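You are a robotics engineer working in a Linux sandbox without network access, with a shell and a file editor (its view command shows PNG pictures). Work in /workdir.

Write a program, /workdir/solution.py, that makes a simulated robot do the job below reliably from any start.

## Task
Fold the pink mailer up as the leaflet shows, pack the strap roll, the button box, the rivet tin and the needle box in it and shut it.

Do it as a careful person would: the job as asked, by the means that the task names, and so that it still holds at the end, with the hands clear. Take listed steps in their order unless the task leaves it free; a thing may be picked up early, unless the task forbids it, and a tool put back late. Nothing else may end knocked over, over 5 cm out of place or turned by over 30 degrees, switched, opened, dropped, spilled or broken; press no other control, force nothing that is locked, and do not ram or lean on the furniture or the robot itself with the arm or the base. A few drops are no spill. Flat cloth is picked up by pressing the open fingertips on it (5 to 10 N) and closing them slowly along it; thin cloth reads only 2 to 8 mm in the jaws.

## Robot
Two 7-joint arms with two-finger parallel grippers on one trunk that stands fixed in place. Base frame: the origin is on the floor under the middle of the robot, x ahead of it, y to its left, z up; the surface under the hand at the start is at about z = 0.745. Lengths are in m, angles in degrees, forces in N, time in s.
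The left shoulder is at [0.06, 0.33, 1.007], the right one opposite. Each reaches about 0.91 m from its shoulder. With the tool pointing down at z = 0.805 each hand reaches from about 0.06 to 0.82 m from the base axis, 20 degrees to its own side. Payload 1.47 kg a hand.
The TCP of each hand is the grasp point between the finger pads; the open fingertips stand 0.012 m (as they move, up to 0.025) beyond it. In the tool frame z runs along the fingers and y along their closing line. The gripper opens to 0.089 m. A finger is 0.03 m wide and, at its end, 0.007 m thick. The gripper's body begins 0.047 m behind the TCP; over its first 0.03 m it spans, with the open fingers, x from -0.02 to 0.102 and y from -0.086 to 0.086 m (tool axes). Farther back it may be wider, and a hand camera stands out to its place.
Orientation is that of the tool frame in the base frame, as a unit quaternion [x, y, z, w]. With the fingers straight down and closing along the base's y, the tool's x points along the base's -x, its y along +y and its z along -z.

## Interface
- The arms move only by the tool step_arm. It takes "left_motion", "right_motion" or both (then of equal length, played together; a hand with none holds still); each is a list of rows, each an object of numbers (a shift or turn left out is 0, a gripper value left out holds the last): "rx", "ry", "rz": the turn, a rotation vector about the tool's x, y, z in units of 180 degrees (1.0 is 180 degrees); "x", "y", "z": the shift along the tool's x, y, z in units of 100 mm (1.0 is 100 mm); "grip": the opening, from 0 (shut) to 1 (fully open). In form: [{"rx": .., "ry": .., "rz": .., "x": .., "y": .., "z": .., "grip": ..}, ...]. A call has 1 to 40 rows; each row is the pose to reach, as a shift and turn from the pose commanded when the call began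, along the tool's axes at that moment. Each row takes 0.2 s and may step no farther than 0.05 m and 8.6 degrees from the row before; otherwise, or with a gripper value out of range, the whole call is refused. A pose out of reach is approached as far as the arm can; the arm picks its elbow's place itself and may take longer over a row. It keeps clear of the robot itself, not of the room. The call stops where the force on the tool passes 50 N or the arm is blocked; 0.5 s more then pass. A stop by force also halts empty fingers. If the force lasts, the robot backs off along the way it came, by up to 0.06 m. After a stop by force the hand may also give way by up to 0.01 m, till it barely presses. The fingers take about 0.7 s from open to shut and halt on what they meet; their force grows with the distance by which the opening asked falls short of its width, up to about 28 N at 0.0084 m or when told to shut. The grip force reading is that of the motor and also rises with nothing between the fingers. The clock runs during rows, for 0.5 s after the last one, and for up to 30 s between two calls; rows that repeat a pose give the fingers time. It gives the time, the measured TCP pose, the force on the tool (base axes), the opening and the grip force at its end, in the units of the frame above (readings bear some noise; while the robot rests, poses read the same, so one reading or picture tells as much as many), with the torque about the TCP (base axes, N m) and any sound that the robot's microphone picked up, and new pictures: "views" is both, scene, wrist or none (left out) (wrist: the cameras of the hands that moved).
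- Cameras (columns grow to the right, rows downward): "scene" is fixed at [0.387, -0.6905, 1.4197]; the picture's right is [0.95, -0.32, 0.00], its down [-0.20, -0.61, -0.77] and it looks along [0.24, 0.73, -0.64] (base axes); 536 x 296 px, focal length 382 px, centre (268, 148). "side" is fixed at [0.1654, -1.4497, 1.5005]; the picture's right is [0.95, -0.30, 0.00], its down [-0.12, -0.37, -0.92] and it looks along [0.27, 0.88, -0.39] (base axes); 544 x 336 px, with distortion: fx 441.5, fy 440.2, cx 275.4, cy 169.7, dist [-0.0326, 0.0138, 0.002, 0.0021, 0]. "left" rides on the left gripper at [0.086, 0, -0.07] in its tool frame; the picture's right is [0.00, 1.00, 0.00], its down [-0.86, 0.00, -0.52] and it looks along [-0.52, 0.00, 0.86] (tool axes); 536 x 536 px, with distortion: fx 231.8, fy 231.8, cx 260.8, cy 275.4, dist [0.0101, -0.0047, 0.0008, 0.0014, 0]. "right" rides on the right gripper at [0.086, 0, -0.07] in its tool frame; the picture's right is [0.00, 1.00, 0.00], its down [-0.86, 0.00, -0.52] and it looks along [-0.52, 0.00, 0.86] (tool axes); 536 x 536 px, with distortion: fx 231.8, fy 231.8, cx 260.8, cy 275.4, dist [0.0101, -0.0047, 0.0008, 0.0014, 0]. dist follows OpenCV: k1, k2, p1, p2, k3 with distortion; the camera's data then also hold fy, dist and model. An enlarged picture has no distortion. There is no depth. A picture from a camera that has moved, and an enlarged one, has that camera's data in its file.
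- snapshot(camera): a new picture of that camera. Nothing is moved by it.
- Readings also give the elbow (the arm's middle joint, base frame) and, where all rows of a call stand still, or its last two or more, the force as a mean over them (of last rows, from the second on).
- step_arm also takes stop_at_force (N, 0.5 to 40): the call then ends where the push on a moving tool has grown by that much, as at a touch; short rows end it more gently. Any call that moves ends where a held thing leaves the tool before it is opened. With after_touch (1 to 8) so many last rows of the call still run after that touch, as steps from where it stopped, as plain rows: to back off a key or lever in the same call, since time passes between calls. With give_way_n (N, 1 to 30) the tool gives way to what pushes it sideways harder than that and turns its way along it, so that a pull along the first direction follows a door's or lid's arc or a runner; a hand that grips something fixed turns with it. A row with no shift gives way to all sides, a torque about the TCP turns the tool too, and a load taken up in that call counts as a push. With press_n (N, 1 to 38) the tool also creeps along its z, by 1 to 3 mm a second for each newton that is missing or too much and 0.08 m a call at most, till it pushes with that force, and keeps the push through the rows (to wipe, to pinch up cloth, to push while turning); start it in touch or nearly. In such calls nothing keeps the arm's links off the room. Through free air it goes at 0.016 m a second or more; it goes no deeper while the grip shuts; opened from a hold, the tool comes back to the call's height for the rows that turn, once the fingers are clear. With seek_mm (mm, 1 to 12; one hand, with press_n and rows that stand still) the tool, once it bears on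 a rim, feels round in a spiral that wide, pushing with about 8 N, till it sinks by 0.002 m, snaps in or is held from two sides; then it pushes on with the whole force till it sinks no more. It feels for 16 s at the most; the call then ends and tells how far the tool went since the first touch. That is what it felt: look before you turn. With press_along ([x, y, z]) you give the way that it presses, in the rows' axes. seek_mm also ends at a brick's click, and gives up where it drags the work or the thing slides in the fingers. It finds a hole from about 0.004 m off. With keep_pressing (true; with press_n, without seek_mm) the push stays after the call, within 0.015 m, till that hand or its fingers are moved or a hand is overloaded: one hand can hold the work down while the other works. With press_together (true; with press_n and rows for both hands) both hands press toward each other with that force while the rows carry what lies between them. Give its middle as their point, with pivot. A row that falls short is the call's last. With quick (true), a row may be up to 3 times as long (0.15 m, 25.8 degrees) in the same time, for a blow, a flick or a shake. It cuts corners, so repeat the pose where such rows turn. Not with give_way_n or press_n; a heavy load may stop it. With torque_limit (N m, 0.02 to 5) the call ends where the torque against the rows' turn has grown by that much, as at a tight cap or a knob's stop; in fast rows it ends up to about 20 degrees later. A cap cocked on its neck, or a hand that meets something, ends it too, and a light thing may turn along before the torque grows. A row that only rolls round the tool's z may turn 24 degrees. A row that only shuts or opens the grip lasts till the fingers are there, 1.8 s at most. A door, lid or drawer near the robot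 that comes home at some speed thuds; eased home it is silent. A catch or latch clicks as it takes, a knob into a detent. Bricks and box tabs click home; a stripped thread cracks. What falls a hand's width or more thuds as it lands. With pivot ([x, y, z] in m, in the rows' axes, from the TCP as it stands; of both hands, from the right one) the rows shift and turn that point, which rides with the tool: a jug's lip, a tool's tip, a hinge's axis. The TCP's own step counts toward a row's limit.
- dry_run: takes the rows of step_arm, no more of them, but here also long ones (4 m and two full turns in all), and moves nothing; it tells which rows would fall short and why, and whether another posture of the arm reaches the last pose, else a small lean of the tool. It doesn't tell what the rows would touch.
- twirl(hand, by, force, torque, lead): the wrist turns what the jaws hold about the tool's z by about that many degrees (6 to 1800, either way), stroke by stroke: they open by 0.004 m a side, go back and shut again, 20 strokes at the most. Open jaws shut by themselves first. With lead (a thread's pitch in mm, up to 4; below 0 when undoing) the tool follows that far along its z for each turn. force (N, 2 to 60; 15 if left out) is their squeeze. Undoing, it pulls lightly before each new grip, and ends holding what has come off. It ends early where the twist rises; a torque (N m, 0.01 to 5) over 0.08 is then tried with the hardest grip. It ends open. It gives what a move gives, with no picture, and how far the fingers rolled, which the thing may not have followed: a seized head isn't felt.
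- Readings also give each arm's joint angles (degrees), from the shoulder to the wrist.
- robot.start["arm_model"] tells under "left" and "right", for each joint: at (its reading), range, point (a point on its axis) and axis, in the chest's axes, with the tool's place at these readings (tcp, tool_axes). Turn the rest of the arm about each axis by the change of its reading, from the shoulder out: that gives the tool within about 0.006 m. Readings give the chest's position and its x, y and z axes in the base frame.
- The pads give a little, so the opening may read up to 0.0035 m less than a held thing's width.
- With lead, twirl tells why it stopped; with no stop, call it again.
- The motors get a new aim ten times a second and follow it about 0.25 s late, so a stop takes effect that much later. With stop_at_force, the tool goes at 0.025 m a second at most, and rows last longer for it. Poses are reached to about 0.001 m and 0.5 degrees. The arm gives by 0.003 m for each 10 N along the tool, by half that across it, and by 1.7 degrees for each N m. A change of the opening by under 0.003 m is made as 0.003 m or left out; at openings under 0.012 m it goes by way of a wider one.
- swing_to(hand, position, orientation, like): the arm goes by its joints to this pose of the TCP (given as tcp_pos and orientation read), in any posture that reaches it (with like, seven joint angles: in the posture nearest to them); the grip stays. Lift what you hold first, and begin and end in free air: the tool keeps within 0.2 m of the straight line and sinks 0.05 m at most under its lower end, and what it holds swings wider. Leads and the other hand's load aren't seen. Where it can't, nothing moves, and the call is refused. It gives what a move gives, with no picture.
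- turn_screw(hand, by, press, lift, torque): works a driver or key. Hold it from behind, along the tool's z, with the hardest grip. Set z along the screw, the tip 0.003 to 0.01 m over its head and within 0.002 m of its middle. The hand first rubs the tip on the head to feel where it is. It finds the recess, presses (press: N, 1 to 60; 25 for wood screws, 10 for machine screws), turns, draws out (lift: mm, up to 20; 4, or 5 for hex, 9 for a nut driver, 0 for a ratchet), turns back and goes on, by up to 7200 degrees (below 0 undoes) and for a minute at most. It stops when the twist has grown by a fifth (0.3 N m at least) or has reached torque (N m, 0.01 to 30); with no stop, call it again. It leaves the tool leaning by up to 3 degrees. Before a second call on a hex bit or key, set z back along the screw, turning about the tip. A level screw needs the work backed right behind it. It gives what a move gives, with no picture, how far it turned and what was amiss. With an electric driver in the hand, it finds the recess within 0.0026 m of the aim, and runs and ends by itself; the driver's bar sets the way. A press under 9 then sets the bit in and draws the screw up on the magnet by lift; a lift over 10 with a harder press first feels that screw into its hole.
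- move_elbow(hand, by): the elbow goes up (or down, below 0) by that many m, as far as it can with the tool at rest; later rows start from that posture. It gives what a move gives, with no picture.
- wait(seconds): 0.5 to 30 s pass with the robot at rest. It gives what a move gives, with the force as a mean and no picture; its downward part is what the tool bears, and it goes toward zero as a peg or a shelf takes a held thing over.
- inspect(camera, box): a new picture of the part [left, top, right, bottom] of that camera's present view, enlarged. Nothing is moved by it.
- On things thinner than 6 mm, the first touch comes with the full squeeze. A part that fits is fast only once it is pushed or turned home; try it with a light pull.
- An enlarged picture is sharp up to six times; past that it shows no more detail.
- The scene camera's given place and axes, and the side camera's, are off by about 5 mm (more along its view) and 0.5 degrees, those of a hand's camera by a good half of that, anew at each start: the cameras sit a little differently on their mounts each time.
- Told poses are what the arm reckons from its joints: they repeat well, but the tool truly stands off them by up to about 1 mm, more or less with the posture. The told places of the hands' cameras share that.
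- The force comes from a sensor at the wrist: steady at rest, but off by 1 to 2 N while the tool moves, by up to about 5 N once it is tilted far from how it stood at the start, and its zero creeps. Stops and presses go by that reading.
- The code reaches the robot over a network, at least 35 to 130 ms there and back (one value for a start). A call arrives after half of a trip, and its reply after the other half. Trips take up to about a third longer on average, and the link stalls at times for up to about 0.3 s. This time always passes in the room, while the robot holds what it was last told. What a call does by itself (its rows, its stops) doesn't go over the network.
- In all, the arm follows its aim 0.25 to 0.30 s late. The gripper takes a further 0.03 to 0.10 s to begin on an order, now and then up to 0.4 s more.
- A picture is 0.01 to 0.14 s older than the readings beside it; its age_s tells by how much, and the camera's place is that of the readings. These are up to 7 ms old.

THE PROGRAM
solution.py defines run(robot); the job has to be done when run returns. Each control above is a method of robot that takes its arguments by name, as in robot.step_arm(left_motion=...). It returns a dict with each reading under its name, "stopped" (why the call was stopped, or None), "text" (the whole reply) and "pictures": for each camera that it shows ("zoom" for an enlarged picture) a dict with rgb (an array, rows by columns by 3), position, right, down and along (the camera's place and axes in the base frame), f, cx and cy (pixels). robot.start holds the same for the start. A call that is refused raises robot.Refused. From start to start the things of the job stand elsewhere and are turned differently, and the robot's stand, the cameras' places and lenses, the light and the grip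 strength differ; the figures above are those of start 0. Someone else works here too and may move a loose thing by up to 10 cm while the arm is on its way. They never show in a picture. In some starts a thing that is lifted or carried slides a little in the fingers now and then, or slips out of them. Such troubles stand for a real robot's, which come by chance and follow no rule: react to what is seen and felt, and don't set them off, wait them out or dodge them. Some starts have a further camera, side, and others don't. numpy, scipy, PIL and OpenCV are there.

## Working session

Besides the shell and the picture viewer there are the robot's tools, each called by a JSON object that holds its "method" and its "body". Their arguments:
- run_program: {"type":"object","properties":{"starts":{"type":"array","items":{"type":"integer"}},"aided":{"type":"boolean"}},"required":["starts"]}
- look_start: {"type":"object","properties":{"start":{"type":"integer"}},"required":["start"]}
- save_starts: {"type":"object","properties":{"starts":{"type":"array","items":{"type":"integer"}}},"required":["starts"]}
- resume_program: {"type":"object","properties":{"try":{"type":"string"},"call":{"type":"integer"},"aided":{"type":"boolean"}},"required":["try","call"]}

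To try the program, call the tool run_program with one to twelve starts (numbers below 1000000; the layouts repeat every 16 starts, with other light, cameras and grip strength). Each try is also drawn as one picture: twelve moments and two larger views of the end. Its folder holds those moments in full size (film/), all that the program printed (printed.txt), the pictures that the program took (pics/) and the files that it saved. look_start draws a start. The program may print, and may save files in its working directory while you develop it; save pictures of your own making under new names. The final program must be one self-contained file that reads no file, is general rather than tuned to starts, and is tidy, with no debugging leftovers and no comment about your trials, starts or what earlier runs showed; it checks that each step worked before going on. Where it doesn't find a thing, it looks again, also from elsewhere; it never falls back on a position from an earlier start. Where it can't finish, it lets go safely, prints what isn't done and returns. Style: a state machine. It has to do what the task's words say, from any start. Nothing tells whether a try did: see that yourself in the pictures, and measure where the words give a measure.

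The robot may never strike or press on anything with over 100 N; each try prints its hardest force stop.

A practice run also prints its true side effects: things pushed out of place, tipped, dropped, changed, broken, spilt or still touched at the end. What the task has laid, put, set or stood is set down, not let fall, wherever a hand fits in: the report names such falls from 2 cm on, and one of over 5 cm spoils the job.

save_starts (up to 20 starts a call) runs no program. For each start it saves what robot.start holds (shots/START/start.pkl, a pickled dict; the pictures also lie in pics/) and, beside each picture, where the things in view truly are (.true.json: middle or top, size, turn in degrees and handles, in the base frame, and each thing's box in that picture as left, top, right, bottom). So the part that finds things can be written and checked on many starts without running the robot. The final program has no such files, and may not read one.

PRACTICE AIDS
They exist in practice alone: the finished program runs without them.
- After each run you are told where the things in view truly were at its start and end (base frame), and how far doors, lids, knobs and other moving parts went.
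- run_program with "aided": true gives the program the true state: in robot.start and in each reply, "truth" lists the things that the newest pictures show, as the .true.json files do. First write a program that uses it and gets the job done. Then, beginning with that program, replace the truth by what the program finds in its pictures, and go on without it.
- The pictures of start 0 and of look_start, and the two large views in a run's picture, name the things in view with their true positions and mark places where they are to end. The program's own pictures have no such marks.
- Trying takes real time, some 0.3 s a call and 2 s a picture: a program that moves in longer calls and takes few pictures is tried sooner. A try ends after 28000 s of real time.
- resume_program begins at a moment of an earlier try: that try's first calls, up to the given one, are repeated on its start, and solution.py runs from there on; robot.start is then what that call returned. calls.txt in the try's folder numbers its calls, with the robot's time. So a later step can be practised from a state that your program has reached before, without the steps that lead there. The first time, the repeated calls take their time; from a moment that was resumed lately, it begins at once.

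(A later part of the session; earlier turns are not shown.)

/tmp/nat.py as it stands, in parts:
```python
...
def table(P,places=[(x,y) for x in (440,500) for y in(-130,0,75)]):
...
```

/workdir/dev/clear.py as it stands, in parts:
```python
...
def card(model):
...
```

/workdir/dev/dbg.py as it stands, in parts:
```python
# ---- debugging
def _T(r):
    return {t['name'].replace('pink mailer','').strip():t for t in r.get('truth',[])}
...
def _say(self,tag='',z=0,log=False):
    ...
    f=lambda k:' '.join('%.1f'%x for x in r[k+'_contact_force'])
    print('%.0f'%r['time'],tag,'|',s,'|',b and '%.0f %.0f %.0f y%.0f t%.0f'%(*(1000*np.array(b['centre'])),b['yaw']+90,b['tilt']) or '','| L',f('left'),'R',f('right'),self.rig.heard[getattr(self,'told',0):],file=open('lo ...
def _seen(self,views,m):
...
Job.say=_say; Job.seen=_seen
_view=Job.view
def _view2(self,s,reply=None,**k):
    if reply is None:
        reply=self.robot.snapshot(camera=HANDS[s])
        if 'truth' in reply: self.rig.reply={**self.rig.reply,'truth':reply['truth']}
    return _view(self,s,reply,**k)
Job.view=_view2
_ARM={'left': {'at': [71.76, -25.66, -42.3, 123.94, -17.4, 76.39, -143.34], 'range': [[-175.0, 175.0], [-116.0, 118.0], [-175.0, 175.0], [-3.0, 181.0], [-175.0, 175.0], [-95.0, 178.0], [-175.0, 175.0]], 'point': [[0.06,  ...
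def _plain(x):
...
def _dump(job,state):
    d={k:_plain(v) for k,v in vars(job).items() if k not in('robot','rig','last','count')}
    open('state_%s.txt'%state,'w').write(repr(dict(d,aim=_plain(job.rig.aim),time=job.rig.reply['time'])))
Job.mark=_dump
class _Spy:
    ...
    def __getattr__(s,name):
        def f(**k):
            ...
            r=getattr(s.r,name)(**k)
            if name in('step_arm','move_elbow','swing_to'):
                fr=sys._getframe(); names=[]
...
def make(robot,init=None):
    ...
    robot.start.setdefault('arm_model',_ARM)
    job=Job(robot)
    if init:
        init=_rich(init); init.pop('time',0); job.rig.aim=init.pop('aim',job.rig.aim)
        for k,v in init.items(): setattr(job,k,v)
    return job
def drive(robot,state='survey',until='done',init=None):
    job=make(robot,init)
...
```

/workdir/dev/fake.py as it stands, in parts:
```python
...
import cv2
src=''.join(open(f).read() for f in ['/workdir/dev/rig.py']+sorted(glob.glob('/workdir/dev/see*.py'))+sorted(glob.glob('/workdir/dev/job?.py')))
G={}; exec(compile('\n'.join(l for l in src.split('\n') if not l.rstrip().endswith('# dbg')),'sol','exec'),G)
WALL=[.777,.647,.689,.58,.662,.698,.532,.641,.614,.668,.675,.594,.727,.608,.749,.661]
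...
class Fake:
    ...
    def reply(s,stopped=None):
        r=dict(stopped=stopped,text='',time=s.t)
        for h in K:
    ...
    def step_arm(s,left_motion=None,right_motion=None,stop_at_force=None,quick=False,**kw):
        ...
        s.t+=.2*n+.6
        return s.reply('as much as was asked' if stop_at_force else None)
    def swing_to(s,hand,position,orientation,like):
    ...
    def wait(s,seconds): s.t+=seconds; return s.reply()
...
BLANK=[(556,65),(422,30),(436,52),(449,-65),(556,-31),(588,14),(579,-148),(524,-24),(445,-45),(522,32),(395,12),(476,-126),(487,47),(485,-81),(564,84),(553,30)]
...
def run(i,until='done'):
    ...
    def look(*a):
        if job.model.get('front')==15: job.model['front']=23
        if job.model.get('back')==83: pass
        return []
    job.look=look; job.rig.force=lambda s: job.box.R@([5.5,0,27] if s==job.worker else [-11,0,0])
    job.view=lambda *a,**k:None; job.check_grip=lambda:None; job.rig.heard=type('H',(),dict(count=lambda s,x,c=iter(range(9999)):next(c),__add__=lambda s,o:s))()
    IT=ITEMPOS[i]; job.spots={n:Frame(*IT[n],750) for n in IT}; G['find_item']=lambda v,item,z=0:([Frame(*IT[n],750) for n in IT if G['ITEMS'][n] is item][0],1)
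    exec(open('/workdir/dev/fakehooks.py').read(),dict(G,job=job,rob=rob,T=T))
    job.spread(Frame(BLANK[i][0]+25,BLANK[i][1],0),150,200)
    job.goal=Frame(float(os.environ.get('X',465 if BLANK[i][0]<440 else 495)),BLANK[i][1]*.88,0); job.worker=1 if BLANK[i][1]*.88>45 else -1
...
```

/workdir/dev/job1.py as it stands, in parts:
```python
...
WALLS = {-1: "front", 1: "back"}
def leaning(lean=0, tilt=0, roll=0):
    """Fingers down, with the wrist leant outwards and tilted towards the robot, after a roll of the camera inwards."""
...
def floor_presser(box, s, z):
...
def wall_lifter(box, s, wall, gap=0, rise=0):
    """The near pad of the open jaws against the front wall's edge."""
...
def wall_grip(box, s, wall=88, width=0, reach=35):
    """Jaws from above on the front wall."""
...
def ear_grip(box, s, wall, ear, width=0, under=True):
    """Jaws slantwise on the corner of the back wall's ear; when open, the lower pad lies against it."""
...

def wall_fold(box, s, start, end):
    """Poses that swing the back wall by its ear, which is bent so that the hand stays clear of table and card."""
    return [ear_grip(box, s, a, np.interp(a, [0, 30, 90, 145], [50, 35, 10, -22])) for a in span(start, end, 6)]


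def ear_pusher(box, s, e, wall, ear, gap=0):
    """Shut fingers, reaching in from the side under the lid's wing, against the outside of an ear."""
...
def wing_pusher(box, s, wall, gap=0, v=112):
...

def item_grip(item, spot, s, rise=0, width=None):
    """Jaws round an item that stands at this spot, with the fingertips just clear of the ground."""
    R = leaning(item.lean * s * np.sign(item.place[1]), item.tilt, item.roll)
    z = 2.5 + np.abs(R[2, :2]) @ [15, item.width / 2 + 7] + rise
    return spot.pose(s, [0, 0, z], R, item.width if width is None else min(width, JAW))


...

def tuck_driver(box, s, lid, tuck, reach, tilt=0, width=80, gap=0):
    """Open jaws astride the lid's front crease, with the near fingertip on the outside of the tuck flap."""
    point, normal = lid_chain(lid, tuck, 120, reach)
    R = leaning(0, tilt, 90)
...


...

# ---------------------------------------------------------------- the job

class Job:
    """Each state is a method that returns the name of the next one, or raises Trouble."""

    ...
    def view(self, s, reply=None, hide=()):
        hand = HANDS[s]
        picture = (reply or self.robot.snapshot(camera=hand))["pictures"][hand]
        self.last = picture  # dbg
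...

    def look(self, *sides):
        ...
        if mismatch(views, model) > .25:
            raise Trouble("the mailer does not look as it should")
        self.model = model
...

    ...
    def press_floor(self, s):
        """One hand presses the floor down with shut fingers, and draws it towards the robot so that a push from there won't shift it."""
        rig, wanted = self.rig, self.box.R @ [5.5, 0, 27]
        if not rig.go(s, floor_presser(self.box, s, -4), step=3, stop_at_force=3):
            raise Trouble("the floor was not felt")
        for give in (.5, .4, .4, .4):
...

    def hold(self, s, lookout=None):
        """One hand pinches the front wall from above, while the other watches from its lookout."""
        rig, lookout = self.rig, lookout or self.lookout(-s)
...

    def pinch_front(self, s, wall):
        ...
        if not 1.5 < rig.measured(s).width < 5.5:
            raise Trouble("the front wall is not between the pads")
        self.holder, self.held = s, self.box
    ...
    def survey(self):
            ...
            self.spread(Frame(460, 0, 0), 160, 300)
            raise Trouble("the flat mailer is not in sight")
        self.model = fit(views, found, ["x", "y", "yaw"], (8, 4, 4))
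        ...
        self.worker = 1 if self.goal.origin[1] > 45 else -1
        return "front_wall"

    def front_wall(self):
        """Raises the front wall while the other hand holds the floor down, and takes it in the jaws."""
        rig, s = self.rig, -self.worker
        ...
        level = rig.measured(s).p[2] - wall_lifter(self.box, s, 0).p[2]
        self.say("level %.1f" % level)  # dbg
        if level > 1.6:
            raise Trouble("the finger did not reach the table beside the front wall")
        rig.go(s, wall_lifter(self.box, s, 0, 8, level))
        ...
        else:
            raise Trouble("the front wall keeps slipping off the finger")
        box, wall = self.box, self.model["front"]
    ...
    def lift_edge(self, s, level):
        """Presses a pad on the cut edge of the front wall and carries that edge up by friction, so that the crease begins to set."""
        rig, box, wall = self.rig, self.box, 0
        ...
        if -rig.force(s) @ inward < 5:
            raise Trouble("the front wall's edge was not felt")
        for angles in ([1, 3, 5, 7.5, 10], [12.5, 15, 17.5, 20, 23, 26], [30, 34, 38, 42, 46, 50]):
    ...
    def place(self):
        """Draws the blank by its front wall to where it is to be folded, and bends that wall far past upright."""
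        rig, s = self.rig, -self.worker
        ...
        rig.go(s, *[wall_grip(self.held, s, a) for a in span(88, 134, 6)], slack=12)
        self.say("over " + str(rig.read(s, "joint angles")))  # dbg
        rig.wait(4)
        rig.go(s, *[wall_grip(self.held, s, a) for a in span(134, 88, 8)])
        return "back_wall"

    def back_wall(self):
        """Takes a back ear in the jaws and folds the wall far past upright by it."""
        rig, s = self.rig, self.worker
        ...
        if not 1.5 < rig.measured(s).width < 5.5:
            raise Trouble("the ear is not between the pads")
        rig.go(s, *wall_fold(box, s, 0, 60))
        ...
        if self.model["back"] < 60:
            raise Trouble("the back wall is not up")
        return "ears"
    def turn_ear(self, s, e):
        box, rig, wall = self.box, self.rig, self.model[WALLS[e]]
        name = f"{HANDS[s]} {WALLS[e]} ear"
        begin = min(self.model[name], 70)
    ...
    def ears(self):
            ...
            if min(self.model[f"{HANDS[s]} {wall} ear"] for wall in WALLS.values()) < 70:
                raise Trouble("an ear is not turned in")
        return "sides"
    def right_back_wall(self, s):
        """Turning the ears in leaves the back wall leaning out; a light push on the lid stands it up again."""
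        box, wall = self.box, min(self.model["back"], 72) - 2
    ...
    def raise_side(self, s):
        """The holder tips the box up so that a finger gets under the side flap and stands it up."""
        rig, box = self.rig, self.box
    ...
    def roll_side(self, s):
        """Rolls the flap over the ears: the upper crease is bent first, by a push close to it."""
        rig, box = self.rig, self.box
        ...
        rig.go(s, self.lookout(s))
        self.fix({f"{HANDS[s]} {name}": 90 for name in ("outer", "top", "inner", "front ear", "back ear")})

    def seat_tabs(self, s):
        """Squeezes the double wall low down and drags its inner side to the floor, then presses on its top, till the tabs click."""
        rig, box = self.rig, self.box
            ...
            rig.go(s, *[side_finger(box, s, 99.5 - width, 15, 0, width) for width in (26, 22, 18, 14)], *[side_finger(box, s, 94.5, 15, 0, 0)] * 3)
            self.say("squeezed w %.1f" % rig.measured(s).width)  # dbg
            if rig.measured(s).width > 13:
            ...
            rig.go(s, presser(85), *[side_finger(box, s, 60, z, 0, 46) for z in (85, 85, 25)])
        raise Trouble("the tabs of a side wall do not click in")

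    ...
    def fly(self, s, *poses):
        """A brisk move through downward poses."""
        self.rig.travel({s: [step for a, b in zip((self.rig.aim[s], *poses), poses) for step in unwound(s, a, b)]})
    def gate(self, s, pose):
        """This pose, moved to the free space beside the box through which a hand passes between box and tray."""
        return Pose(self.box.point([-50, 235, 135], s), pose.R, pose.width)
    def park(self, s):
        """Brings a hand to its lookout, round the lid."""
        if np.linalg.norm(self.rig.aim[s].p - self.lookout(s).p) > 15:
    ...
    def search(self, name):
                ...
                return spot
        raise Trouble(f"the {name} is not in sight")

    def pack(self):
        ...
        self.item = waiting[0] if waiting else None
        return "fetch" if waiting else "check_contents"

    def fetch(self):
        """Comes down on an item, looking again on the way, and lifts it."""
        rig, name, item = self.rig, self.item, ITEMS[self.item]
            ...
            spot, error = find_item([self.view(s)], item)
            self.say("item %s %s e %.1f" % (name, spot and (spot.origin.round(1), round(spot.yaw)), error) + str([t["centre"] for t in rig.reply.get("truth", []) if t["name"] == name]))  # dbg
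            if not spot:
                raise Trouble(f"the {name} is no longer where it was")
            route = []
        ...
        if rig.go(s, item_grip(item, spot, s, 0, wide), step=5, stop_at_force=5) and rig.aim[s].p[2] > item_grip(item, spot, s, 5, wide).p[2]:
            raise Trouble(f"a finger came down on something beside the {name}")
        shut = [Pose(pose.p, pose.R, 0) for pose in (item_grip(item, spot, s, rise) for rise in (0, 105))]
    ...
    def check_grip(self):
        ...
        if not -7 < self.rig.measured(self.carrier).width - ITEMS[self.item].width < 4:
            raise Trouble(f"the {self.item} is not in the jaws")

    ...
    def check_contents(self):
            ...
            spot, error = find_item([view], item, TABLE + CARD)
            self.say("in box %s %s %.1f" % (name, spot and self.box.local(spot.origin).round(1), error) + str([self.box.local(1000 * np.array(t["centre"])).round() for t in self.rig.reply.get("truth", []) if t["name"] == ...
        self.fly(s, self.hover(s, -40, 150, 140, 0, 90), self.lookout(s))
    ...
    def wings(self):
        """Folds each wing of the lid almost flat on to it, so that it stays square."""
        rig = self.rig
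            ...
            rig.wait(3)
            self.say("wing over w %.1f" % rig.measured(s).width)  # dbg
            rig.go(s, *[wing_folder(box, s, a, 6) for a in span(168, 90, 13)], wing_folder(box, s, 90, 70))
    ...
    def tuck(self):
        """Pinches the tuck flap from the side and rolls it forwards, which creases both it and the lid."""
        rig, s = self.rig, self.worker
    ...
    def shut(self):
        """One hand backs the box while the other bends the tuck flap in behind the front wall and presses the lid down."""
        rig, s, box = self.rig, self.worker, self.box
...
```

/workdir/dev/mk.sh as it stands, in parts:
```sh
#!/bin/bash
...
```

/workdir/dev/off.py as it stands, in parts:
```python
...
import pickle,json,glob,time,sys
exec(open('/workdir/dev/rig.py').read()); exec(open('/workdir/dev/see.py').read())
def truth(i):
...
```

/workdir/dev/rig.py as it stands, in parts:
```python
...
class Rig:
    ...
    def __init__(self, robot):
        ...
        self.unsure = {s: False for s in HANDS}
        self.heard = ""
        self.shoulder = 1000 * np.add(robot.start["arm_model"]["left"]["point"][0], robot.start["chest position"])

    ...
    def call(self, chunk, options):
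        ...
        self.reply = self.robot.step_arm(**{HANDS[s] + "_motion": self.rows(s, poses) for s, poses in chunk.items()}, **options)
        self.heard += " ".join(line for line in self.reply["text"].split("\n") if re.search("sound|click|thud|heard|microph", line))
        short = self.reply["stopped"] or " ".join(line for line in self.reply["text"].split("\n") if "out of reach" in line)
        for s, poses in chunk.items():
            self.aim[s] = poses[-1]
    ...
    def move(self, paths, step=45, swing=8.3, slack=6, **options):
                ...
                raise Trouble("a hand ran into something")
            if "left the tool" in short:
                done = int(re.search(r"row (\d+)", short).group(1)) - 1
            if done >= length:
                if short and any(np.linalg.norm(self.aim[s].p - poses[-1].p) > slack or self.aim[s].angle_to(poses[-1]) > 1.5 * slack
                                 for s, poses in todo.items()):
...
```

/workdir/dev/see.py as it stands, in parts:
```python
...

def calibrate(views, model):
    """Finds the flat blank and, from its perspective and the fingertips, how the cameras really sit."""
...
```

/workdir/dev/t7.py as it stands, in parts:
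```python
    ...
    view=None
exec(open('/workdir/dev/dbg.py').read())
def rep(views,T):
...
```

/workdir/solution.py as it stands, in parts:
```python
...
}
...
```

```bash
cd /workdir; cp dev/job1.py dev/old/job1_057.py; python3 - <<'E'
s=open('dev/job1.py').read()
s=s[:s.index('# ---------------------------------------------------------------- the job')].rstrip()+'\n'
s=s.replace('''def wall_fold(box, s, start, end):
    """Poses that swing the back wall by its ear, which is bent so that the hand stays clear of table and card."""
    return [ear_grip(box, s, a, np.interp(a, [0, 30, 90, 145], [50, 35, 10, -22])) for a in span(start, end, 6)]
''','''def wall_folder(box, s, wall, width=0):
    """The grip that swings the back wall; the ear is bent so that the hand stays clear of table and card."""
    return ear_grip(box, s, wall, np.interp(wall, [0, 30, 90, 145], [50, 35, 10, -22]), width)
''')
s=s.replace('''def item_grip(item, spot, s, rise=0, width=None):
    """Jaws round an item that stands at this spot, with the fingertips just clear of the ground."""
    R = leaning(item.lean * s * np.sign(item.place[1]), item.tilt, item.roll)
    z = 2.5 + np.abs(R[2, :2]) @ [15, item.width / 2 + 7] + rise
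    return spot.pose(s, [0, 0, z], R, item.width if width is None else min(width, JAW))
''','''def item_grip(item, spot, s, rise=0, gap=None):
    """Jaws round an item that stands at this spot, with the fingertips just clear of the ground; shut on it if no gap is given."""
    R = leaning(item.lean * s * np.sign(item.place[1]), item.tilt, item.roll)
    z = 2.5 + np.abs(R[2, :2]) @ [15, item.width / 2 + 7] + rise
    pose = spot.pose(s, [0, 0, z], R, min(item.width + (gap or 0), JAW))
    return Pose(pose.p, pose.R, 0) if gap is None else pose
''')
s+='''

def upright(pose):
    """The nearest orientation with the fingers straight down."""
    axis = np.cross(pose.R[:, 2], -UP)
    return Rotation.from_rotvec(axis / (np.linalg.norm(axis) + 1e-9) * np.arccos(np.clip(-pose.R[2, 2], -1, 1))).as_matrix() @ pose.R
'''
open('dev/job1.py','w').write(s)

s=open('dev/rig.py').read()
s=s.replace('''        self.heard = ""
''','''        self.clicks = 0
        self.carrier = None         # the hand that carries an item
''')
s=s.replace('''        self.heard += " ".join(line for line in self.reply["text"].split("\\n") if re.search("sound|click|thud|heard|microph", line))
''','''        self.clicks += self.reply["text"].count("click")
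''')
s=s.replace('''            if "left the tool" in short:
''','''            if "left the tool" in short:
                if self.carrier in paths:
                    raise Trouble("the item slipped out of the jaws")
''')
open('dev/rig.py','w').write(s)

s=open('dev/see.py').read()
s=s.replace('''def calibrate(views, model):''','''def cost(views, model):
    return np.sum(misfit(views, model, 3) ** 2)


def scan(views, model, creases):
    """The model with each of these creases at the angle, of a coarse set, that suits the pictures best."""
    for name in creases * 2:
        model = min(({**model, name: angle} for angle in range(0, 106, 15)), key=lambda guess: cost(views, guess))
    return model


def calibrate(views, model):''')
open('dev/see.py','w').write(s)
E
cat > dev/job2.py <<'E'


# ---------------------------------------------------------------- the job

STEPS = {"survey": "finding the flat mailer", "front_wall": "raising the front wall", "place": "creasing the front wall",
         "back_wall": "raising the back wall", "ears": "turning the ears in", "sides": "rolling the side walls over",
         "pack": "packing", "check_contents": "checking the contents", "wings": "folding the lid's wings",
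         "tuck": "folding the tuck flap", "shut": "shutting the lid"}
TRIES = 4


class Job:
    """Each state is a method that returns the name of the next one, or raises Trouble."""

    def __init__(self, robot):
        self.robot, self.rig = robot, Rig(robot)
        self.model, self.tables = {}, {}            # the mailer and the cameras as last seen; the table's colour in each camera
        self.loose, self.doubtful = [], []          # creases fitted at every look, and those that a step has just worked on
        self.goal, self.worker = None, 1            # where to fold, and the hand that does the one-sided steps
        self.holder, self.held = None, None         # the hand on the front wall, and where it holds the mailer
        self.rolled, self.winged = [], []           # the sides whose walls and wings are done
        self.spots, self.packed = {}, []            # where the items were last seen, and which of them are in
        self.item, self.taken = None, None          # the item at hand, and where it was picked up
        self.pending, self.troubles = None, []

    @property
    def box(self):
        return Frame(self.model["x"], self.model["y"], self.model["yaw"])

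    # ---- looking

    def view(self, s, hide=()):
        hand = HANDS[s]
        picture = self.robot.snapshot(camera=hand)["pictures"][hand]
        other = arm_balls(self.rig.measured(-s), 1000 * self.rig.read(-s, "elbow")) + list(hide)
        view = View(hand, picture, self.rig.measured(s), self.tables.get(hand), other).mount(self.model)
        self.tables[hand] = view.table
        return view

    def look(self, *sides):
        """Brings the model up to date; searches about if the mailer is not where or how it was expected."""
        things = [(self.box.point([*ITEMS[name].place, 12]), max(ITEMS[name].size) / 2 + 6) for name in self.packed]
        things += [(self.rig.aim[self.rig.carrier].p - 25 * UP, 45)] if self.rig.carrier else []
        views, place = [self.view(s, things) for s in sides], ["x", "y", "yaw"]

        def refined(guess):
            return fit(views, fit(views, guess, place, (8, 4)), place + self.loose, (6, 4, 3, 2, 1.5))
        model = refined(self.model)
        if self.doubtful:
            other = refined(scan(views, self.model, self.doubtful))
            self.say("doubt %s %.0f %.0f" % ([(n, round(model[n]), round(other[n])) for n in self.doubtful], cost(views, model), cost(views, other)))  # dbg
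            model = other if cost(views, other) < .8 * cost(views, model) else model
        if mismatch(views, model) > .12:
            guesses = [{**self.model, "x": self.model["x"] + dx, "y": self.model["y"] + dy} for dx in (-70, 0, 70) for dy in (-70, 0, 70)]
            guesses = [fit(views, guess, place, (24, 24, 16, 16, 8, 8)) for guess in guesses]
            other = refined(min(guesses, key=lambda guess: mismatch(views, guess)))
            model = other if mismatch(views, other) < .7 * mismatch(views, model) else model
        self.seen(views, model)  # dbg
        if mismatch(views, model) > .25:
            raise Trouble("the mailer does not look as it should")
        self.model, self.doubtful = model, []
        return views

    def expect(self, angles):
        """Notes the angles at which creases should end; the next look tests them."""
        self.model.update(angles)
        self.loose += [name for name in angles if name not in self.loose]
        self.doubtful += [name for name in angles if name not in self.doubtful]

    def fix(self, angles):
        """Notes the angles of creases that can't move any more."""
        self.model.update(angles)
        self.loose = [name for name in self.loose if name not in angles]
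        self.doubtful = [name for name in self.doubtful if name not in angles]

    def inside(self, spot):
        return spot is not None and np.all(np.abs(self.box.local(spot.origin)[:2]) < [60, 88])

    # ---- getting about

    def hover(self, s, u, v, z, width, roll):
        return self.box.pose(s, [u, v, z], leaning(roll=roll), width)

    def lookout(self, s):
        return self.hover(s, -55, 175, 135, 40, 165)

    def aside(self, s):
        return self.box.pose(s, [-20, 215, 110], leaning(45, 0, 180), 0)

    def gate(self, s, pose):
        """This pose, moved to the free space beside the box through which a hand passes between box and tray."""
        return Pose(self.box.point([-50, 235, 135], s), pose.R, pose.width)

    def fly(self, s, *poses):
        """A brisk move through downward poses."""
        self.rig.travel({s: [step for a, b in zip((self.rig.aim[s], *poses), poses) for step in unwound(s, a, b)]})

    def park(self, s):
        """Brings a hand to its lookout, round the lid."""
        if np.linalg.norm(self.rig.aim[s].p - self.lookout(s).p) > 15:
            self.fly(s, self.gate(s, self.rig.aim[s]), self.gate(s, self.lookout(s)), self.lookout(s))

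    def spread(self, x, y, z):
        """Both hands look down from either side of a place, with the arms in an easy posture."""
        poses = {s: Frame(x, y, 0).pose(s, [0, 150, z], leaning(roll=15), JAW) for s in HANDS}
        for s in sorted(HANDS, key=lambda s: -s * y):
            self.rig.swing(s, poses[s].shifted([0, 60 * s, 50]))
        self.rig.travel({s: [pose] * 2 for s, pose in poses.items()})

    # ---- holding the mailer

    def pinched(self, s):
        """Whether there is one layer of card between the pads."""
        return 1.5 < self.rig.measured(s).width < 5.5

    def hold(self, s, lookout=None):
        """One hand pinches the front wall from above, while the other watches from its lookout."""
        rig, lookout = self.rig, lookout or self.lookout(-s)
        if self.holder == s and self.pinched(s):
            rig.travel({-s: [lookout] * 2})
        else:
            self.release()
            above = wall_grip(self.box, s, 88, 40, 110)
            rig.travel({s: [self.hover(s, -70, 180, 140, 40, 90), above, above], -s: [lookout]})
            self.look(-s)
            wall = self.model["front"]
            rig.go(s, wall_grip(self.box, s, wall, 40, 85), wall_grip(self.box, s, wall, 40))
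            self.pinch_front(s, wall)
        self.look(-s)

    def pinch_front(self, s, wall):
        self.rig.go(s, *[wall_grip(self.box, s, wall, width) for width in (22, 12, 0, 0)])
        if not self.pinched(s):
            raise Trouble("the front wall is not between the pads")
        self.holder, self.held = s, self.box
        self.model["front"] = 88
        self.rig.go(s, wall_grip(self.held, s))

    def release(self):
        """Eases the front wall to where it stands by itself, and lets go of it."""
        s, self.holder = self.holder, None
        if s:
            rest = self.model["front"] = 88 if self.rolled else 80
            self.rig.go(s, *[wall_grip(self.held, s, rest, width) for width in (0, 34, 34)], wall_grip(self.held, s, rest, 34, 110))

    # ---- finding the blank and raising its front wall

    def survey(self):
        for x in (None, 460, 560, 380):
            if x:
                self.spread(x, 0, 280)
            self.tables = {}
            views = [self.view(s) for s in HANDS]
            found = find_blank(views)
            if found:
                break
        else:
            raise Trouble("the flat mailer is not in sight")
        self.model = fit(views, found, ["x", "y", "yaw"], (8, 4, 4))
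        self.spread(self.model["x"] + 25, self.model["y"], 200)
        near = self.look(*HANDS)
        views += near
        self.model = calibrate(views if mismatch(views, self.model) < .06 else near, self.model)
        self.seen(near, self.model)  # dbg
        views = [view.mount(self.model) for view in views]
        self.spots = {name: find_item(views, item)[0] for name, item in ITEMS.items()}
        edge = find_table_edge(views)
        self.goal = work_place(self.model, edge, find_tray_rims(views, edge))
        self.say("goal %s %s" % (self.goal.origin, edge))  # dbg
        self.worker = 1 if self.goal.origin[1] > 45 else -1
        self.expect({"front": 0})
        return "front_wall"

    def front_wall(self):
        """Raises the front wall while the other hand holds the floor down, and takes it in the jaws."""
        rig, s = self.rig, -self.worker
        if self.model["front"] > 60:
            return "place"
        rig.travel({-s: [self.hover(-s, 45, 170, 170, 0, a) for a in (60, 120)] + [floor_presser(self.box, -s, 110)] * 2,
                    s: [self.hover(s, -100, 110, 130, 76, 70)]})
        self.look(s)
        rig.move({s: [wall_lifter(self.box, s, 0, 8, rise) for rise in (70, 30, 6)], -s: [floor_presser(self.box, -s, z) for z in (80, 40, 9)]})
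        level = self.feel_table(s)
        self.press_floor(-s)
        for lifts in range(5):
            if self.model["front"] > 14:
                break
            if lifts:
                rig.go(s, *[wall_lifter(self.box, s, 0, 8, rise) for rise in (30, 6, level)])
            self.lift_edge(s, level)
            self.look(s)
        box, wall = self.box, self.model["front"]
        if wall <= 14:
            raise Trouble("the front wall keeps slipping off the finger")

        def lifter(angle, gap=0):
            return wall_lifter(box, s, angle, gap, -np.interp(angle, [wall, wall + 15, 88], [min(16, 62.5 * sin(wall) - 3), 16, 26]))
        self.expect({"front": 88})
        rig.go(s, wall_lifter(box, s, wall, 9, 25), lifter(wall, 9), lifter(wall), *map(lifter, span(wall, 88, 6)))
        self.pinch_front(s, 88)
        rig.go(-s, rig.aim[-s].shifted(12 * UP), rig.aim[-s].shifted(90 * UP - 60 * s * box.R[:, 1]))
        self.look(-s)
        return "place"

    def feel_table(self, s):
        """Sets the near fingertip on the table before the front wall's edge; tells how much higher than reckoned that is."""
        rig = self.rig
        idle = rig.force(s)[2]
        for depth in (2, 3.5, 5):
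            rig.go(s, *[wall_lifter(self.box, s, 0, 8, -depth)] * 2, step=3)
            if rig.force(s)[2] - idle > 1.5:
                break
        level = rig.measured(s).p[2] - wall_lifter(self.box, s, 0).p[2]
        self.say("level %.1f" % level)  # dbg
        if level > 1.6:
            raise Trouble("the finger did not reach the table beside the front wall")
        rig.go(s, wall_lifter(self.box, s, 0, 8, level))
        return level

    def press_floor(self, s):
        """One hand presses the floor down with shut fingers, and draws it towards the robot so that a push from there won't shift it."""
        rig, wanted = self.rig, self.box.R @ [5.5, 0, 27]
        if not rig.go(s, floor_presser(self.box, s, -4), step=3, stop_at_force=3):
            raise Trouble("the floor was not felt")
        for give in (.5, .4, .4, .4):
            missing = wanted - rig.force(s)
            if np.linalg.norm(missing) > 1.5:
                rig.go(s, rig.aim[s].shifted(-give * missing - .2 * missing[2] * self.box.R[:, 0]), step=3)

    def lift_edge(self, s, level):
        """Presses a pad on the cut edge of the front wall and carries that edge up by friction, so that the crease begins to set."""
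        rig, box, wall = self.rig, self.box, 0
        inward, sideways = box.R[:, 0], box.R[:, 1]
        rig.press(s, inward, 11.5, [wall_lifter(box, s, 0, gap, level) for gap in (4, *[2] * 8)])
        self.say("edge " + str(((rig.aim[s].p - wall_lifter(box, s, 0).p) @ box.R).round(1)) + str((rig.force(s) @ box.R).round(1)))  # dbg
        if -rig.force(s) @ inward < 5:
            raise Trouble("the front wall's edge was not felt")
        self.expect({"front": 15})
        for angles in ([1, 3, 5, 7.5, 10], [12.5, 15, 17.5, 20, 23, 26], [30, 34, 38, 42, 46, 50]):
            if np.linalg.norm(rig.force(s)) > 3:
                drift = .5 * (rig.force(s) @ sideways) * sideways
                offset = rig.aim[s].p + drift - wall_lifter(box, s, wall).p
                middle, wall = (wall + angles[-1]) / 2, angles[-1]
                rig.press(s, cos(middle) * inward - sin(middle) * UP, 11.5, [wall_lifter(box, s, a).shifted(offset) for a in angles])
        rig.go(s, rig.aim[s].shifted(-45 * inward), self.hover(s, -100, 70, 110, 76, 90))

    def place(self):
        """Draws the blank by its front wall to where it is to be folded, and bends that wall far past upright."""
        rig, s = self.rig, -self.worker
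        self.hold(s, self.hover(-s, 40, 200, 150, 0, 170))
        rig.move({s: [wall_grip(self.goal, s)], -s: [self.goal.pose(-s, [40, 230, 150], leaning(roll=170), 40)]}, step=20, swing=5)
        self.held = self.goal
        self.model.update(x=self.goal.origin[0], y=self.goal.origin[1], yaw=self.goal.yaw)
        rig.go(s, *[wall_grip(self.held, s, a) for a in span(88, 134, 6)], slack=12)
        rig.wait(4)
        rig.go(s, *[wall_grip(self.held, s, a) for a in span(134, 88, 8)])
        if not self.pinched(s):
            raise Trouble("the front wall slipped out of the jaws")
        return "back_wall"

    # ---- the back wall and the ears

    def back_wall(self):
        """Takes a back ear in the jaws and folds the wall far past upright by it."""
        rig, s = self.rig, self.worker
        if self.model.get("back", 0) > 72:
            return "ears"
        self.hold(-s, self.hover(s, 40, 170, 120, 40, 160))
        box, wall = self.box, max(self.model.get("back", 0), 0)
        self.take_ear(s, wall)
        self.expect({"back": 88})
        rig.go(s, *[wall_folder(box, s, a) for a in span(wall, max(wall + 6, 60), 6)])
        self.release()
        rig.travel({-s: [self.hover(-s, -60, 260, 150, 40, 90), self.hover(-s, -55, 270, 150, 40, 165)]})
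        rig.unwind(-s)
        rig.go(s, *[wall_folder(box, s, a) for a in span(max(wall + 6, 60), 149, 6)], slack=12)
        self.say("over " + str(rig.read(s, "joint angles")))  # dbg
        rig.wait(25)
        rig.go(s, *[ear_grip(box, s, a, np.interp(a, [88, 116, 145], [0, -2, -22])) for a in span(149, 92, 7)], ear_grip(box, s, 92, 0, 30, under=False))
        rig.go(s, rig.aim[s].shifted(-70 * rig.aim[s].R[:, 2]))
        rig.travel({s: [rig.aim[s].shifted(box.R @ [0, 50 * s, 10]), self.hover(s, -55, 250, 150, 40, 165)]})
        rig.unwind(s)
        rig.travel({hand: [self.lookout(hand)] for hand in HANDS})
        self.look(*HANDS)
        if self.model["back"] <= 72:
            raise Trouble("the back wall is not up")
        return "ears"

    def take_ear(self, s, wall):
        """Slips a finger under the back ear; while that lies flat, the holder tips the blank to lift it off the table."""
        rig, box = self.rig, self.box
        outward, under = box.R @ [0, s, 0], box.R @ [sin(wall), 0, -cos(wall)]
        fork, tip = wall_folder(box, s, wall, 56), 1 if wall < 15 else 0

        def holder(share):
            return wall_grip(self.held, -s, np.interp(share * tip, [0, .5, 1], [88, 64, 55])).shifted(38 * share * tip * UP)
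        rig.move({s: [fork.shifted(55 * outward + 40 * UP), fork.shifted(52 * outward + 11 * under)], -s: [holder(1)]})
        rig.go(s, fork.shifted(14 * outward + 11 * under), step=12)
        rig.move({s: [fork.shifted(5 * outward + 3 * under), fork], -s: [holder(.5), holder(0)]}, step=8, swing=5)
        rig.go(s, *[wall_folder(box, s, wall, width) for width in (43, 30, 20, 13, 0, 0)])
        if not self.pinched(s):
            raise Trouble("the ear is not between the pads")

    def open_ears(self, s):
        return [e for e in (1, -1) if self.model.get(f"{HANDS[s]} {WALLS[e]} ear", 0) < 70]

    def ears(self):
        for s in (self.worker, -self.worker):
            ends = self.open_ears(s)
            if ends:
                self.hold(-s)
                self.rig.travel({s: [self.aside(s)]})
                for e in ends:
                    self.turn_ear(s, e)
                self.rig.travel({s: [self.aside(s), self.lookout(s)]})
                self.look(s, -s)
                if self.open_ears(s):
                    raise Trouble("an ear is not turned in")
        return "sides"

    def turn_ear(self, s, e):
        """Pushes an ear almost flat on to its wall, so that it stays square."""
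        box, rig, wall = self.box, self.rig, self.model[WALLS[e]]
        name = f"{HANDS[s]} {WALLS[e]} ear"
        begin = min(self.model.get(name, 0), 70)
        ready = ear_pusher(box, s, e, wall, begin, 14)
        rig.travel({s: [ready.shifted(box.R @ [0, 48 * s, 25])]})
        self.expect({name: 88})
        rig.go(s, ready, *[ear_pusher(box, s, e, wall, a) for a in span(begin, 168, 14)])
        rig.wait(1)
        rig.go(s, *[ear_pusher(box, s, e, wall, a) for a in span(168, 90, 20)], ear_pusher(box, s, e, wall, 90, 70).shifted(25 * UP))

    # ---- the side walls

    def sides(self):
        for s in (-self.worker, self.worker):
            if s not in self.rolled:
                self.hold(-s)
                self.raise_side(s)
                if not self.rolled:
                    self.right_back_wall(s)
                self.roll_side(s)
                self.seat_tabs(s)
                self.rolled.append(s)
                self.fix({f"{HANDS[s]} {name}": 90 for name in ("outer", "top", "inner", "front ear", "back ear")})
                self.rig.go(s, side_presser(self.box, s, 100), self.lookout(s))
                self.look(s, -s)
        self.release()
        return "pack"

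    def raise_side(self, s):
        """The holder tips the box up so that a finger gets under the side flap and stands it up."""
        rig, box = self.rig, self.box
        edge, hoisted = np.array([228, 36]), wall_grip(self.held, -s).shifted(47 * UP)
        rig.move({s: [side_scoop(box, s, edge + [8, 50], 35, 0), side_scoop(box, s, edge + [22, -22], 35, 0)], -s: [hoisted]})
        rig.go(s, side_scoop(box, s, edge, 35, 28), step=12)
        self.expect({f"{HANDS[s]} {name}": angle for name, angle in (("outer", 48), ("top", 0), ("inner", 0))})
        rise = side_rise(box, s, 8)
        rig.move({s: rise + rise[-1:] * 4 + rise[:2:-2] + [side_lifter(box, s, 20)], -s: [hoisted.shifted(-47 * t * UP) for t in span(0, 1, .2)]})

    def right_back_wall(self, s):
        """Turning the ears in leaves the back wall leaning out; a light push on the lid stands it up again."""
        box, wall = self.box, min(self.model["back"], 72) - 2
        self.rig.travel({s: [side_scoop(box, s, [225, 110], 35, 0), wing_pusher(box, s, wall, 16, 190)]})
        self.rig.go(s, wing_pusher(box, s, wall, 16), *[wing_pusher(box, s, a) for a in (*span(wall, 101, 4), 101, 101, 97, 93, 89, 85)],
                    wing_pusher(box, s, 85, 6, 190))
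        self.say("righted",1)  # dbg
        self.model["back"] = 86

    def roll_side(self, s):
        """Rolls the flap over the ears: the upper crease is bent first, by a push close to it."""
        rig, box = self.rig, self.box
        rig.travel({s: [side_scoop(box, s, [225, 110], 35, 0), side_lifter(box, s, 20)]})
        rig.go(s, *side_rise(box, s, 20))
        bends = ((16, 12, 34), (28, 12, 28), (42, 12, 22), (56, 12, 18), (70, 14, 18), (84, 16, 18), (100, 18, 18), (104, 22, 18),
                 (96, 34, 24, 18, 52), (92, 44, 32, 14, 46), (90, 54, 40, 8, 40), (90, 64, 47, 2, 32))
        rig.go(s, *[side_roller(box, s, 90, *bend) for bend in bends], step=8)
        self.say("rolled")  # dbg

    def seat_tabs(self, s):
        """Squeezes the double wall low down and drags its inner side to the floor, then presses on its top, till the tabs click."""
        rig, box, clicks = self.rig, self.box, self.rig.clicks
        for _ in range(5):
            rig.go(s, *[side_finger(box, s, 99.5 - width, 15, 0, width) for width in (26, 22, 18, 14)], *[side_finger(box, s, 94.5, 15, 0, 0)] * 3)
            self.say("squeezed w %.1f" % rig.measured(s).width)  # dbg
            if rig.measured(s).width > 13:
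                rig.go(s, *[side_finger(box, s, 75, z, 0, 28) for z in (8, 8, 15)])
                continue
            rig.go(s, side_finger(box, s, 94.5, 5, 0, 0), step=1.5)
            self.say("dragged")  # dbg
            rig.go(s, *[side_finger(box, s, 78, z, 0, 34) for z in (14, 85)], *[side_presser(box, s, z) for z in (85, 85, 70, 65, 62)])
            rig.press(s, -UP, 27, [side_presser(box, s, 62)] * 8)
            self.say("pressed")  # dbg
            if rig.clicks > clicks:
                return
            rig.go(s, side_presser(box, s, 85), *[side_finger(box, s, 60, z, 0, 46) for z in (85, 85, 25)])
        raise Trouble("the tabs of a side wall do not click in")

    # ---- packing

    def pack(self):
        self.item = next((name for name in ITEMS if name not in self.packed), None)
        return "fetch" if self.item else "check_contents"

    def peek(self):
        """A picture of the inside of the box."""
        s = self.worker
        for hand in HANDS:
            self.park(hand)
        self.fly(s, self.hover(s, -40, 150, 140, 0, 90), self.hover(s, -15, 60, 140, 0, 90))
        view = self.view(s)
        self.fly(s, self.hover(s, -40, 150, 140, 0, 90), self.lookout(s))
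        return view

    def search(self, name):
        """Looks for an item from several places over both sides of the table, then in the box."""
        for u, v, roll in ((60, 300, 45), (-60, 230, 90), (160, 330, 100), (-40, 260, 0)):
            for s in HANDS:
                self.fly(s, self.gate(s, self.rig.aim[s]), self.hover(s, u, v, 200, JAW, roll))
            spot, error = find_item([self.view(s) for s in HANDS], ITEMS[name])
            if error < 4.5:
                return spot
        return find_item([self.peek()], ITEMS[name], TABLE + CARD)[0]

    def fetch(self):
        """Comes down on an item, looking again on the way, and lifts it."""
        rig, name, item = self.rig, self.item, ITEMS[self.item]
        spot = self.spots.pop(name, None) or self.search(name)
        if not spot:
            raise Trouble(f"the {name} is not in sight")
        if self.inside(spot):
            self.packed.append(name)
            return "pack"
        s = 1 if self.box.local(spot.origin)[1] > 0 else -1
        self.park(-s)
        route = [self.gate(s, rig.aim[s])] if self.box.local(rig.aim[s].p, s)[1] < 230 else []
        for rise in (120, 55, 55, 55):
            yaw = s * 40 if item.round else s * ((s * spot.yaw + item.roll - 20) % 180 + 20 - item.roll)
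            aimed = Frame(*spot.origin[:2], yaw, TRAY)
            self.fly(s, *route, item_grip(item, aimed, s, rise, 20))
            spot, error = find_item([self.view(s)], item)
            self.say("item %s %s e %.1f" % (name, spot and (spot.origin.round(1), round(spot.yaw)), error) + str([t["centre"] for t in rig.reply.get("truth", []) if t["name"] == name]))  # dbg
            if not spot:
                raise Trouble(f"the {name} is no longer where it was")
            route = []
            if np.linalg.norm(spot.origin - aimed.origin) > 25:
                route = [rig.aim[s].shifted((120 - rise) * UP)]
            elif rise < 120 and error < 3:
                break
        spot = self.taken = Frame(*spot.origin[:2], yaw if item.round else yaw + (spot.yaw - yaw + 90) % 180 - 90, TRAY)
        rig.go(s, item_grip(item, spot, s, 24, 20))
        if rig.go(s, item_grip(item, spot, s, 0, 20), step=5, stop_at_force=5) and rig.aim[s].p[2] > item_grip(item, spot, s, 5, 20).p[2]:
            raise Trouble(f"a finger came down on something beside the {name}")
        rig.go(s, *[item_grip(item, spot, s, 0, gap) for gap in (13, 7, 2, None, None)])
        rig.carrier = s
        self.check_grip()
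        rig.go(s, item_grip(item, spot, s, 105))
        self.check_grip()
        return "stow"

    def gripped(self):
        return -7 < self.rig.measured(self.rig.carrier).width - ITEMS[self.item].width < 4

    def check_grip(self):
        if not self.gripped():
            raise Trouble(f"the {self.item} is not in the jaws")

    def stow(self):
        """Carries the item round the lid and sets it down on the floor by touch, a little aside if it meets a neighbour."""
        rig, s, item = self.rig, self.rig.carrier, ITEMS[self.item]

        def spot(du=0, dv=0):
            return Frame(*self.box.point([item.place[0] + du, item.place[1] + dv, 0])[:2], self.box.yaw, TABLE + CARD)
        back = min(12 - item.place[0], 0)
        self.fly(s, self.gate(s, item_grip(item, spot(), s)))
        self.check_grip()
        self.look(-s)
        rig.go(s, item_grip(item, spot(back - 10), s, 100), item_grip(item, spot(back), s, 72))
        if rig.go(s, item_grip(item, spot(back), s, 42), item_grip(item, spot(), s, 26), step=5, stop_at_force=7):
            raise Trouble(f"the {self.item} caught on the way into the box")
        for shift in ((0, 0), (-5, 0), (5, 0), (0, -6), (0, 6), (0, 0)):
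            rise = self.lower(spot(*shift))
            if rise < 10:
                break
            rig.go(s, item_grip(item, spot(*shift), s, 26))
        else:
            rise = self.lower(spot())
        self.check_grip()
        self.packed.append(self.item)
        self.let_down(spot(*shift), rise)
        rig.go(s, item_grip(item, spot(back - 10), s, 110, 8))
        self.fly(s, self.gate(s, rig.aim[s]))
        return "pack"

    def lower(self, spot):
        """Lowers the item in the jaws till it touches; tells how high above the spot that is."""
        rig, s, item = self.rig, self.rig.carrier, ITEMS[self.item]
        rig.go(s, item_grip(item, spot, s, 26))
        rig.go(s, item_grip(item, spot, s, -4), step=4, stop_at_force=3)
        self.say("set down %.1f w %.1f" % (rig.measured(s).p[2] - item_grip(item, spot, s).p[2], rig.measured(s).width))  # dbg
        return max(rig.measured(s).p[2] - item_grip(item, spot, s).p[2], 0)

    def let_down(self, spot, rise):
        """Opens the jaws from an item that stands on something, and lifts them off it."""
        s, item, self.rig.carrier = self.rig.carrier, ITEMS[self.item], None
        self.rig.go(s, *[item_grip(item, spot, s, rise, gap) for gap in (None, 0, 4, 8, 8)], item_grip(item, spot, s, rise + 30, 8))

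    def check_contents(self):
        """An item that doesn't show in the box is fetched again if it shows anywhere else."""
        view = self.peek()
        for name, item in ITEMS.items():
            spot, error = find_item([view], item, TABLE + CARD)  # dbg
            self.say("in box %s %s %.1f" % (name, spot and self.box.local(spot.origin).round(1), error) + str([self.box.local(1000 * np.array(t["centre"])).round() for t in self.rig.reply.get("truth", []) if t["name"] == name]))  # dbg
            if not self.inside(find_item([view], item, TABLE + CARD)[0]):
                spot = self.spots[name] = self.search(name)
                if spot and not self.inside(spot):
                    self.packed.remove(name)
                    raise Trouble(f"the {name} is not in the box")
        for s in HANDS:
            self.park(s)
        self.look(*HANDS)
        return "wings"

    # ---- the lid

    def wings(self):
        """Folds each wing of the lid almost flat on to it, so that it stays square."""
        rig = self.rig
        for s in (self.worker, -self.worker):
            if s not in self.winged:
                self.hold(-s)
                box, name = self.box, HANDS[s] + " wing"
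                ready = wing_folder(box, s, 0, 14)
                rig.travel({s: [self.hover(s, -20, 215, 140, 14, 100), ready.shifted(box.R @ [0, 60 * s, 10])]})
                self.expect({name: 93})
                rig.move({s: [ready, *[wing_folder(box, s, a) for a in (*span(0, 90, 10), *span(90, 168, 8))]],
                          -s: [wall_grip(self.held, -s).shifted(-2 * UP)]})
                rig.wait(3)
                self.say("wing over w %.1f" % rig.measured(s).width)  # dbg
                rig.go(s, *[wing_folder(box, s, a, 6) for a in span(168, 90, 13)], wing_folder(box, s, 90, 70))
                rig.travel({s: [self.hover(s, -20, 215, 140, 40, 100), self.lookout(s)]})
                self.look(s, -s)
                if self.model[name] < 80:
                    raise Trouble("a wing is not folded")
                self.winged.append(s)
                self.fix({name: 93})
        return "tuck"

    def tuck(self):
        """Pinches the tuck flap from the side and rolls it forwards, which creases both it and the lid."""
        rig, s = self.rig, self.worker
        self.release()
        rig.travel({-s: [self.lookout(-s)]})
        self.look(s, -s)
        box, start = self.box, np.array([self.model.get("lid", 0), self.model.get("tuck", 0)])
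        bent, rest = np.array([55, 85]), np.array([32, 48])
        rig.travel({s: [self.hover(s, -20, 215, 170, 40, 220), tuck_grip(box, s, *start, 40, 150)]})
        rig.go(s, *[tuck_grip(box, s, *start, width) for width in (40, 22, 12, 0, 0)])
        if not self.pinched(s):
            raise Trouble("the tuck flap is not between the pads")
        self.expect(dict(zip(("lid", "tuck"), rest)))
        rig.go(s, *[tuck_grip(box, s, *start + t * (bent - start)) for t in span(0, 1, .05)])
        rig.wait(3)
        rig.go(s, *[tuck_grip(box, s, *bent + t * (rest - bent)) for t in span(0, 1, .125)], *[tuck_grip(box, s, *rest, 24, v) for v in (58, 58, 150)])
        rig.travel({s: [self.hover(s, -20, 215, 170, 40, 180), self.lookout(s)]})
        self.look(s, -s)
        if self.model["tuck"] < 25:
            raise Trouble("the tuck flap is not creased")
        return "shut"

    def shut(self):
        """One hand backs the box while the other bends the tuck flap in behind the front wall and presses the lid down."""
        rig, s = self.rig, self.worker
        box, lid, tuck = Frame(*self.box.point([-3, 0, 0])[:2], self.box.yaw), self.model["lid"], self.model["tuck"]
        if lid < 66:
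            approach = [tuck_driver(box, s, lid, tuck, gap=gap) for gap in (38, 25, 15, 8, 2)]
            steps = ((40, 52), (48, 56), (53, 70), (55, 88), (57, 109, 3, 74), (63, 111, 10, 62), (70, 107, 20, 50))
            drive = [tuck_driver(box, s, max(angle, min(lid, 55)), *step, gap=-3) for angle, *step in steps]
        else:
            approach, drive = [lid_presser(box, s, lid, 80, 20, 54, gap) for gap in (60, 30, 15, 8, 4)], []
        drive += [lid_presser(box, s, *step) for step in ((75, 80, 20, 54), (80, 85, 16, 58), (86, 88, 13, 58), (95, 90, 13, 58)) if step[0] > lid]
        behind = box_backer(box, -s, 28).shifted(box.R @ [0, -50 * s, 50])
        rig.travel({-s: [self.hover(-s, 60, 200, 130, 0, 180), behind], s: [self.hover(s, -40, 175, 215, 80, 120), approach[0]]})
        rig.move({-s: [box_backer(box, -s, gap) for gap in (16, 9, 4, 0)], s: approach[1:]})
        self.expect({"lid": 90, "tuck": 90})
        if rig.go(s, *drive, step=4, stop_at_force=22):
            raise Trouble("something is in the lid's way")
        self.say("pressed lid")  # dbg
        rig.wait(10)
        rig.move({s: [lid_presser(box, s, 90, 90, 13, 58, gap) for gap in (5, 15, 80)], -s: [behind]})
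        rig.travel({hand: [self.lookout(hand)] for hand in HANDS})
        rig.wait(3)
        self.look(*HANDS)
        if self.model["lid"] < 84:
            raise Trouble("the lid does not stay shut")
        rig.travel({hand: [self.hover(hand, -70, 230, 200, 40, 165)] for hand in HANDS})
        print("The mailer is folded, packed and shut.")
        return "done"

    # ---- setbacks

    def setback(self, state):
        """The state that follows a trouble: each step, and the packing of each item, is tried a few times."""
        if state != "recover":
            self.pending = state if state in STEPS and state != "check_contents" else "pack"
        self.troubles.append((self.pending, self.item))
        if self.troubles.count(self.troubles[-1]) >= TRIES:
            return "give_up"
        return "survey" if self.pending == "survey" else "recover"

    def recover(self):
        """Lets go of everything and looks afresh."""
        self.let_go()
        self.rig.travel({s: [self.lookout(s)] for s in HANDS})
        self.doubtful = list(self.loose)
        self.look(*HANDS)
        return self.pending

    def let_go(self):
        """Puts back what is carried and draws both hands clear, the holder last."""
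        rig = self.rig
        if rig.carrier and self.gripped():
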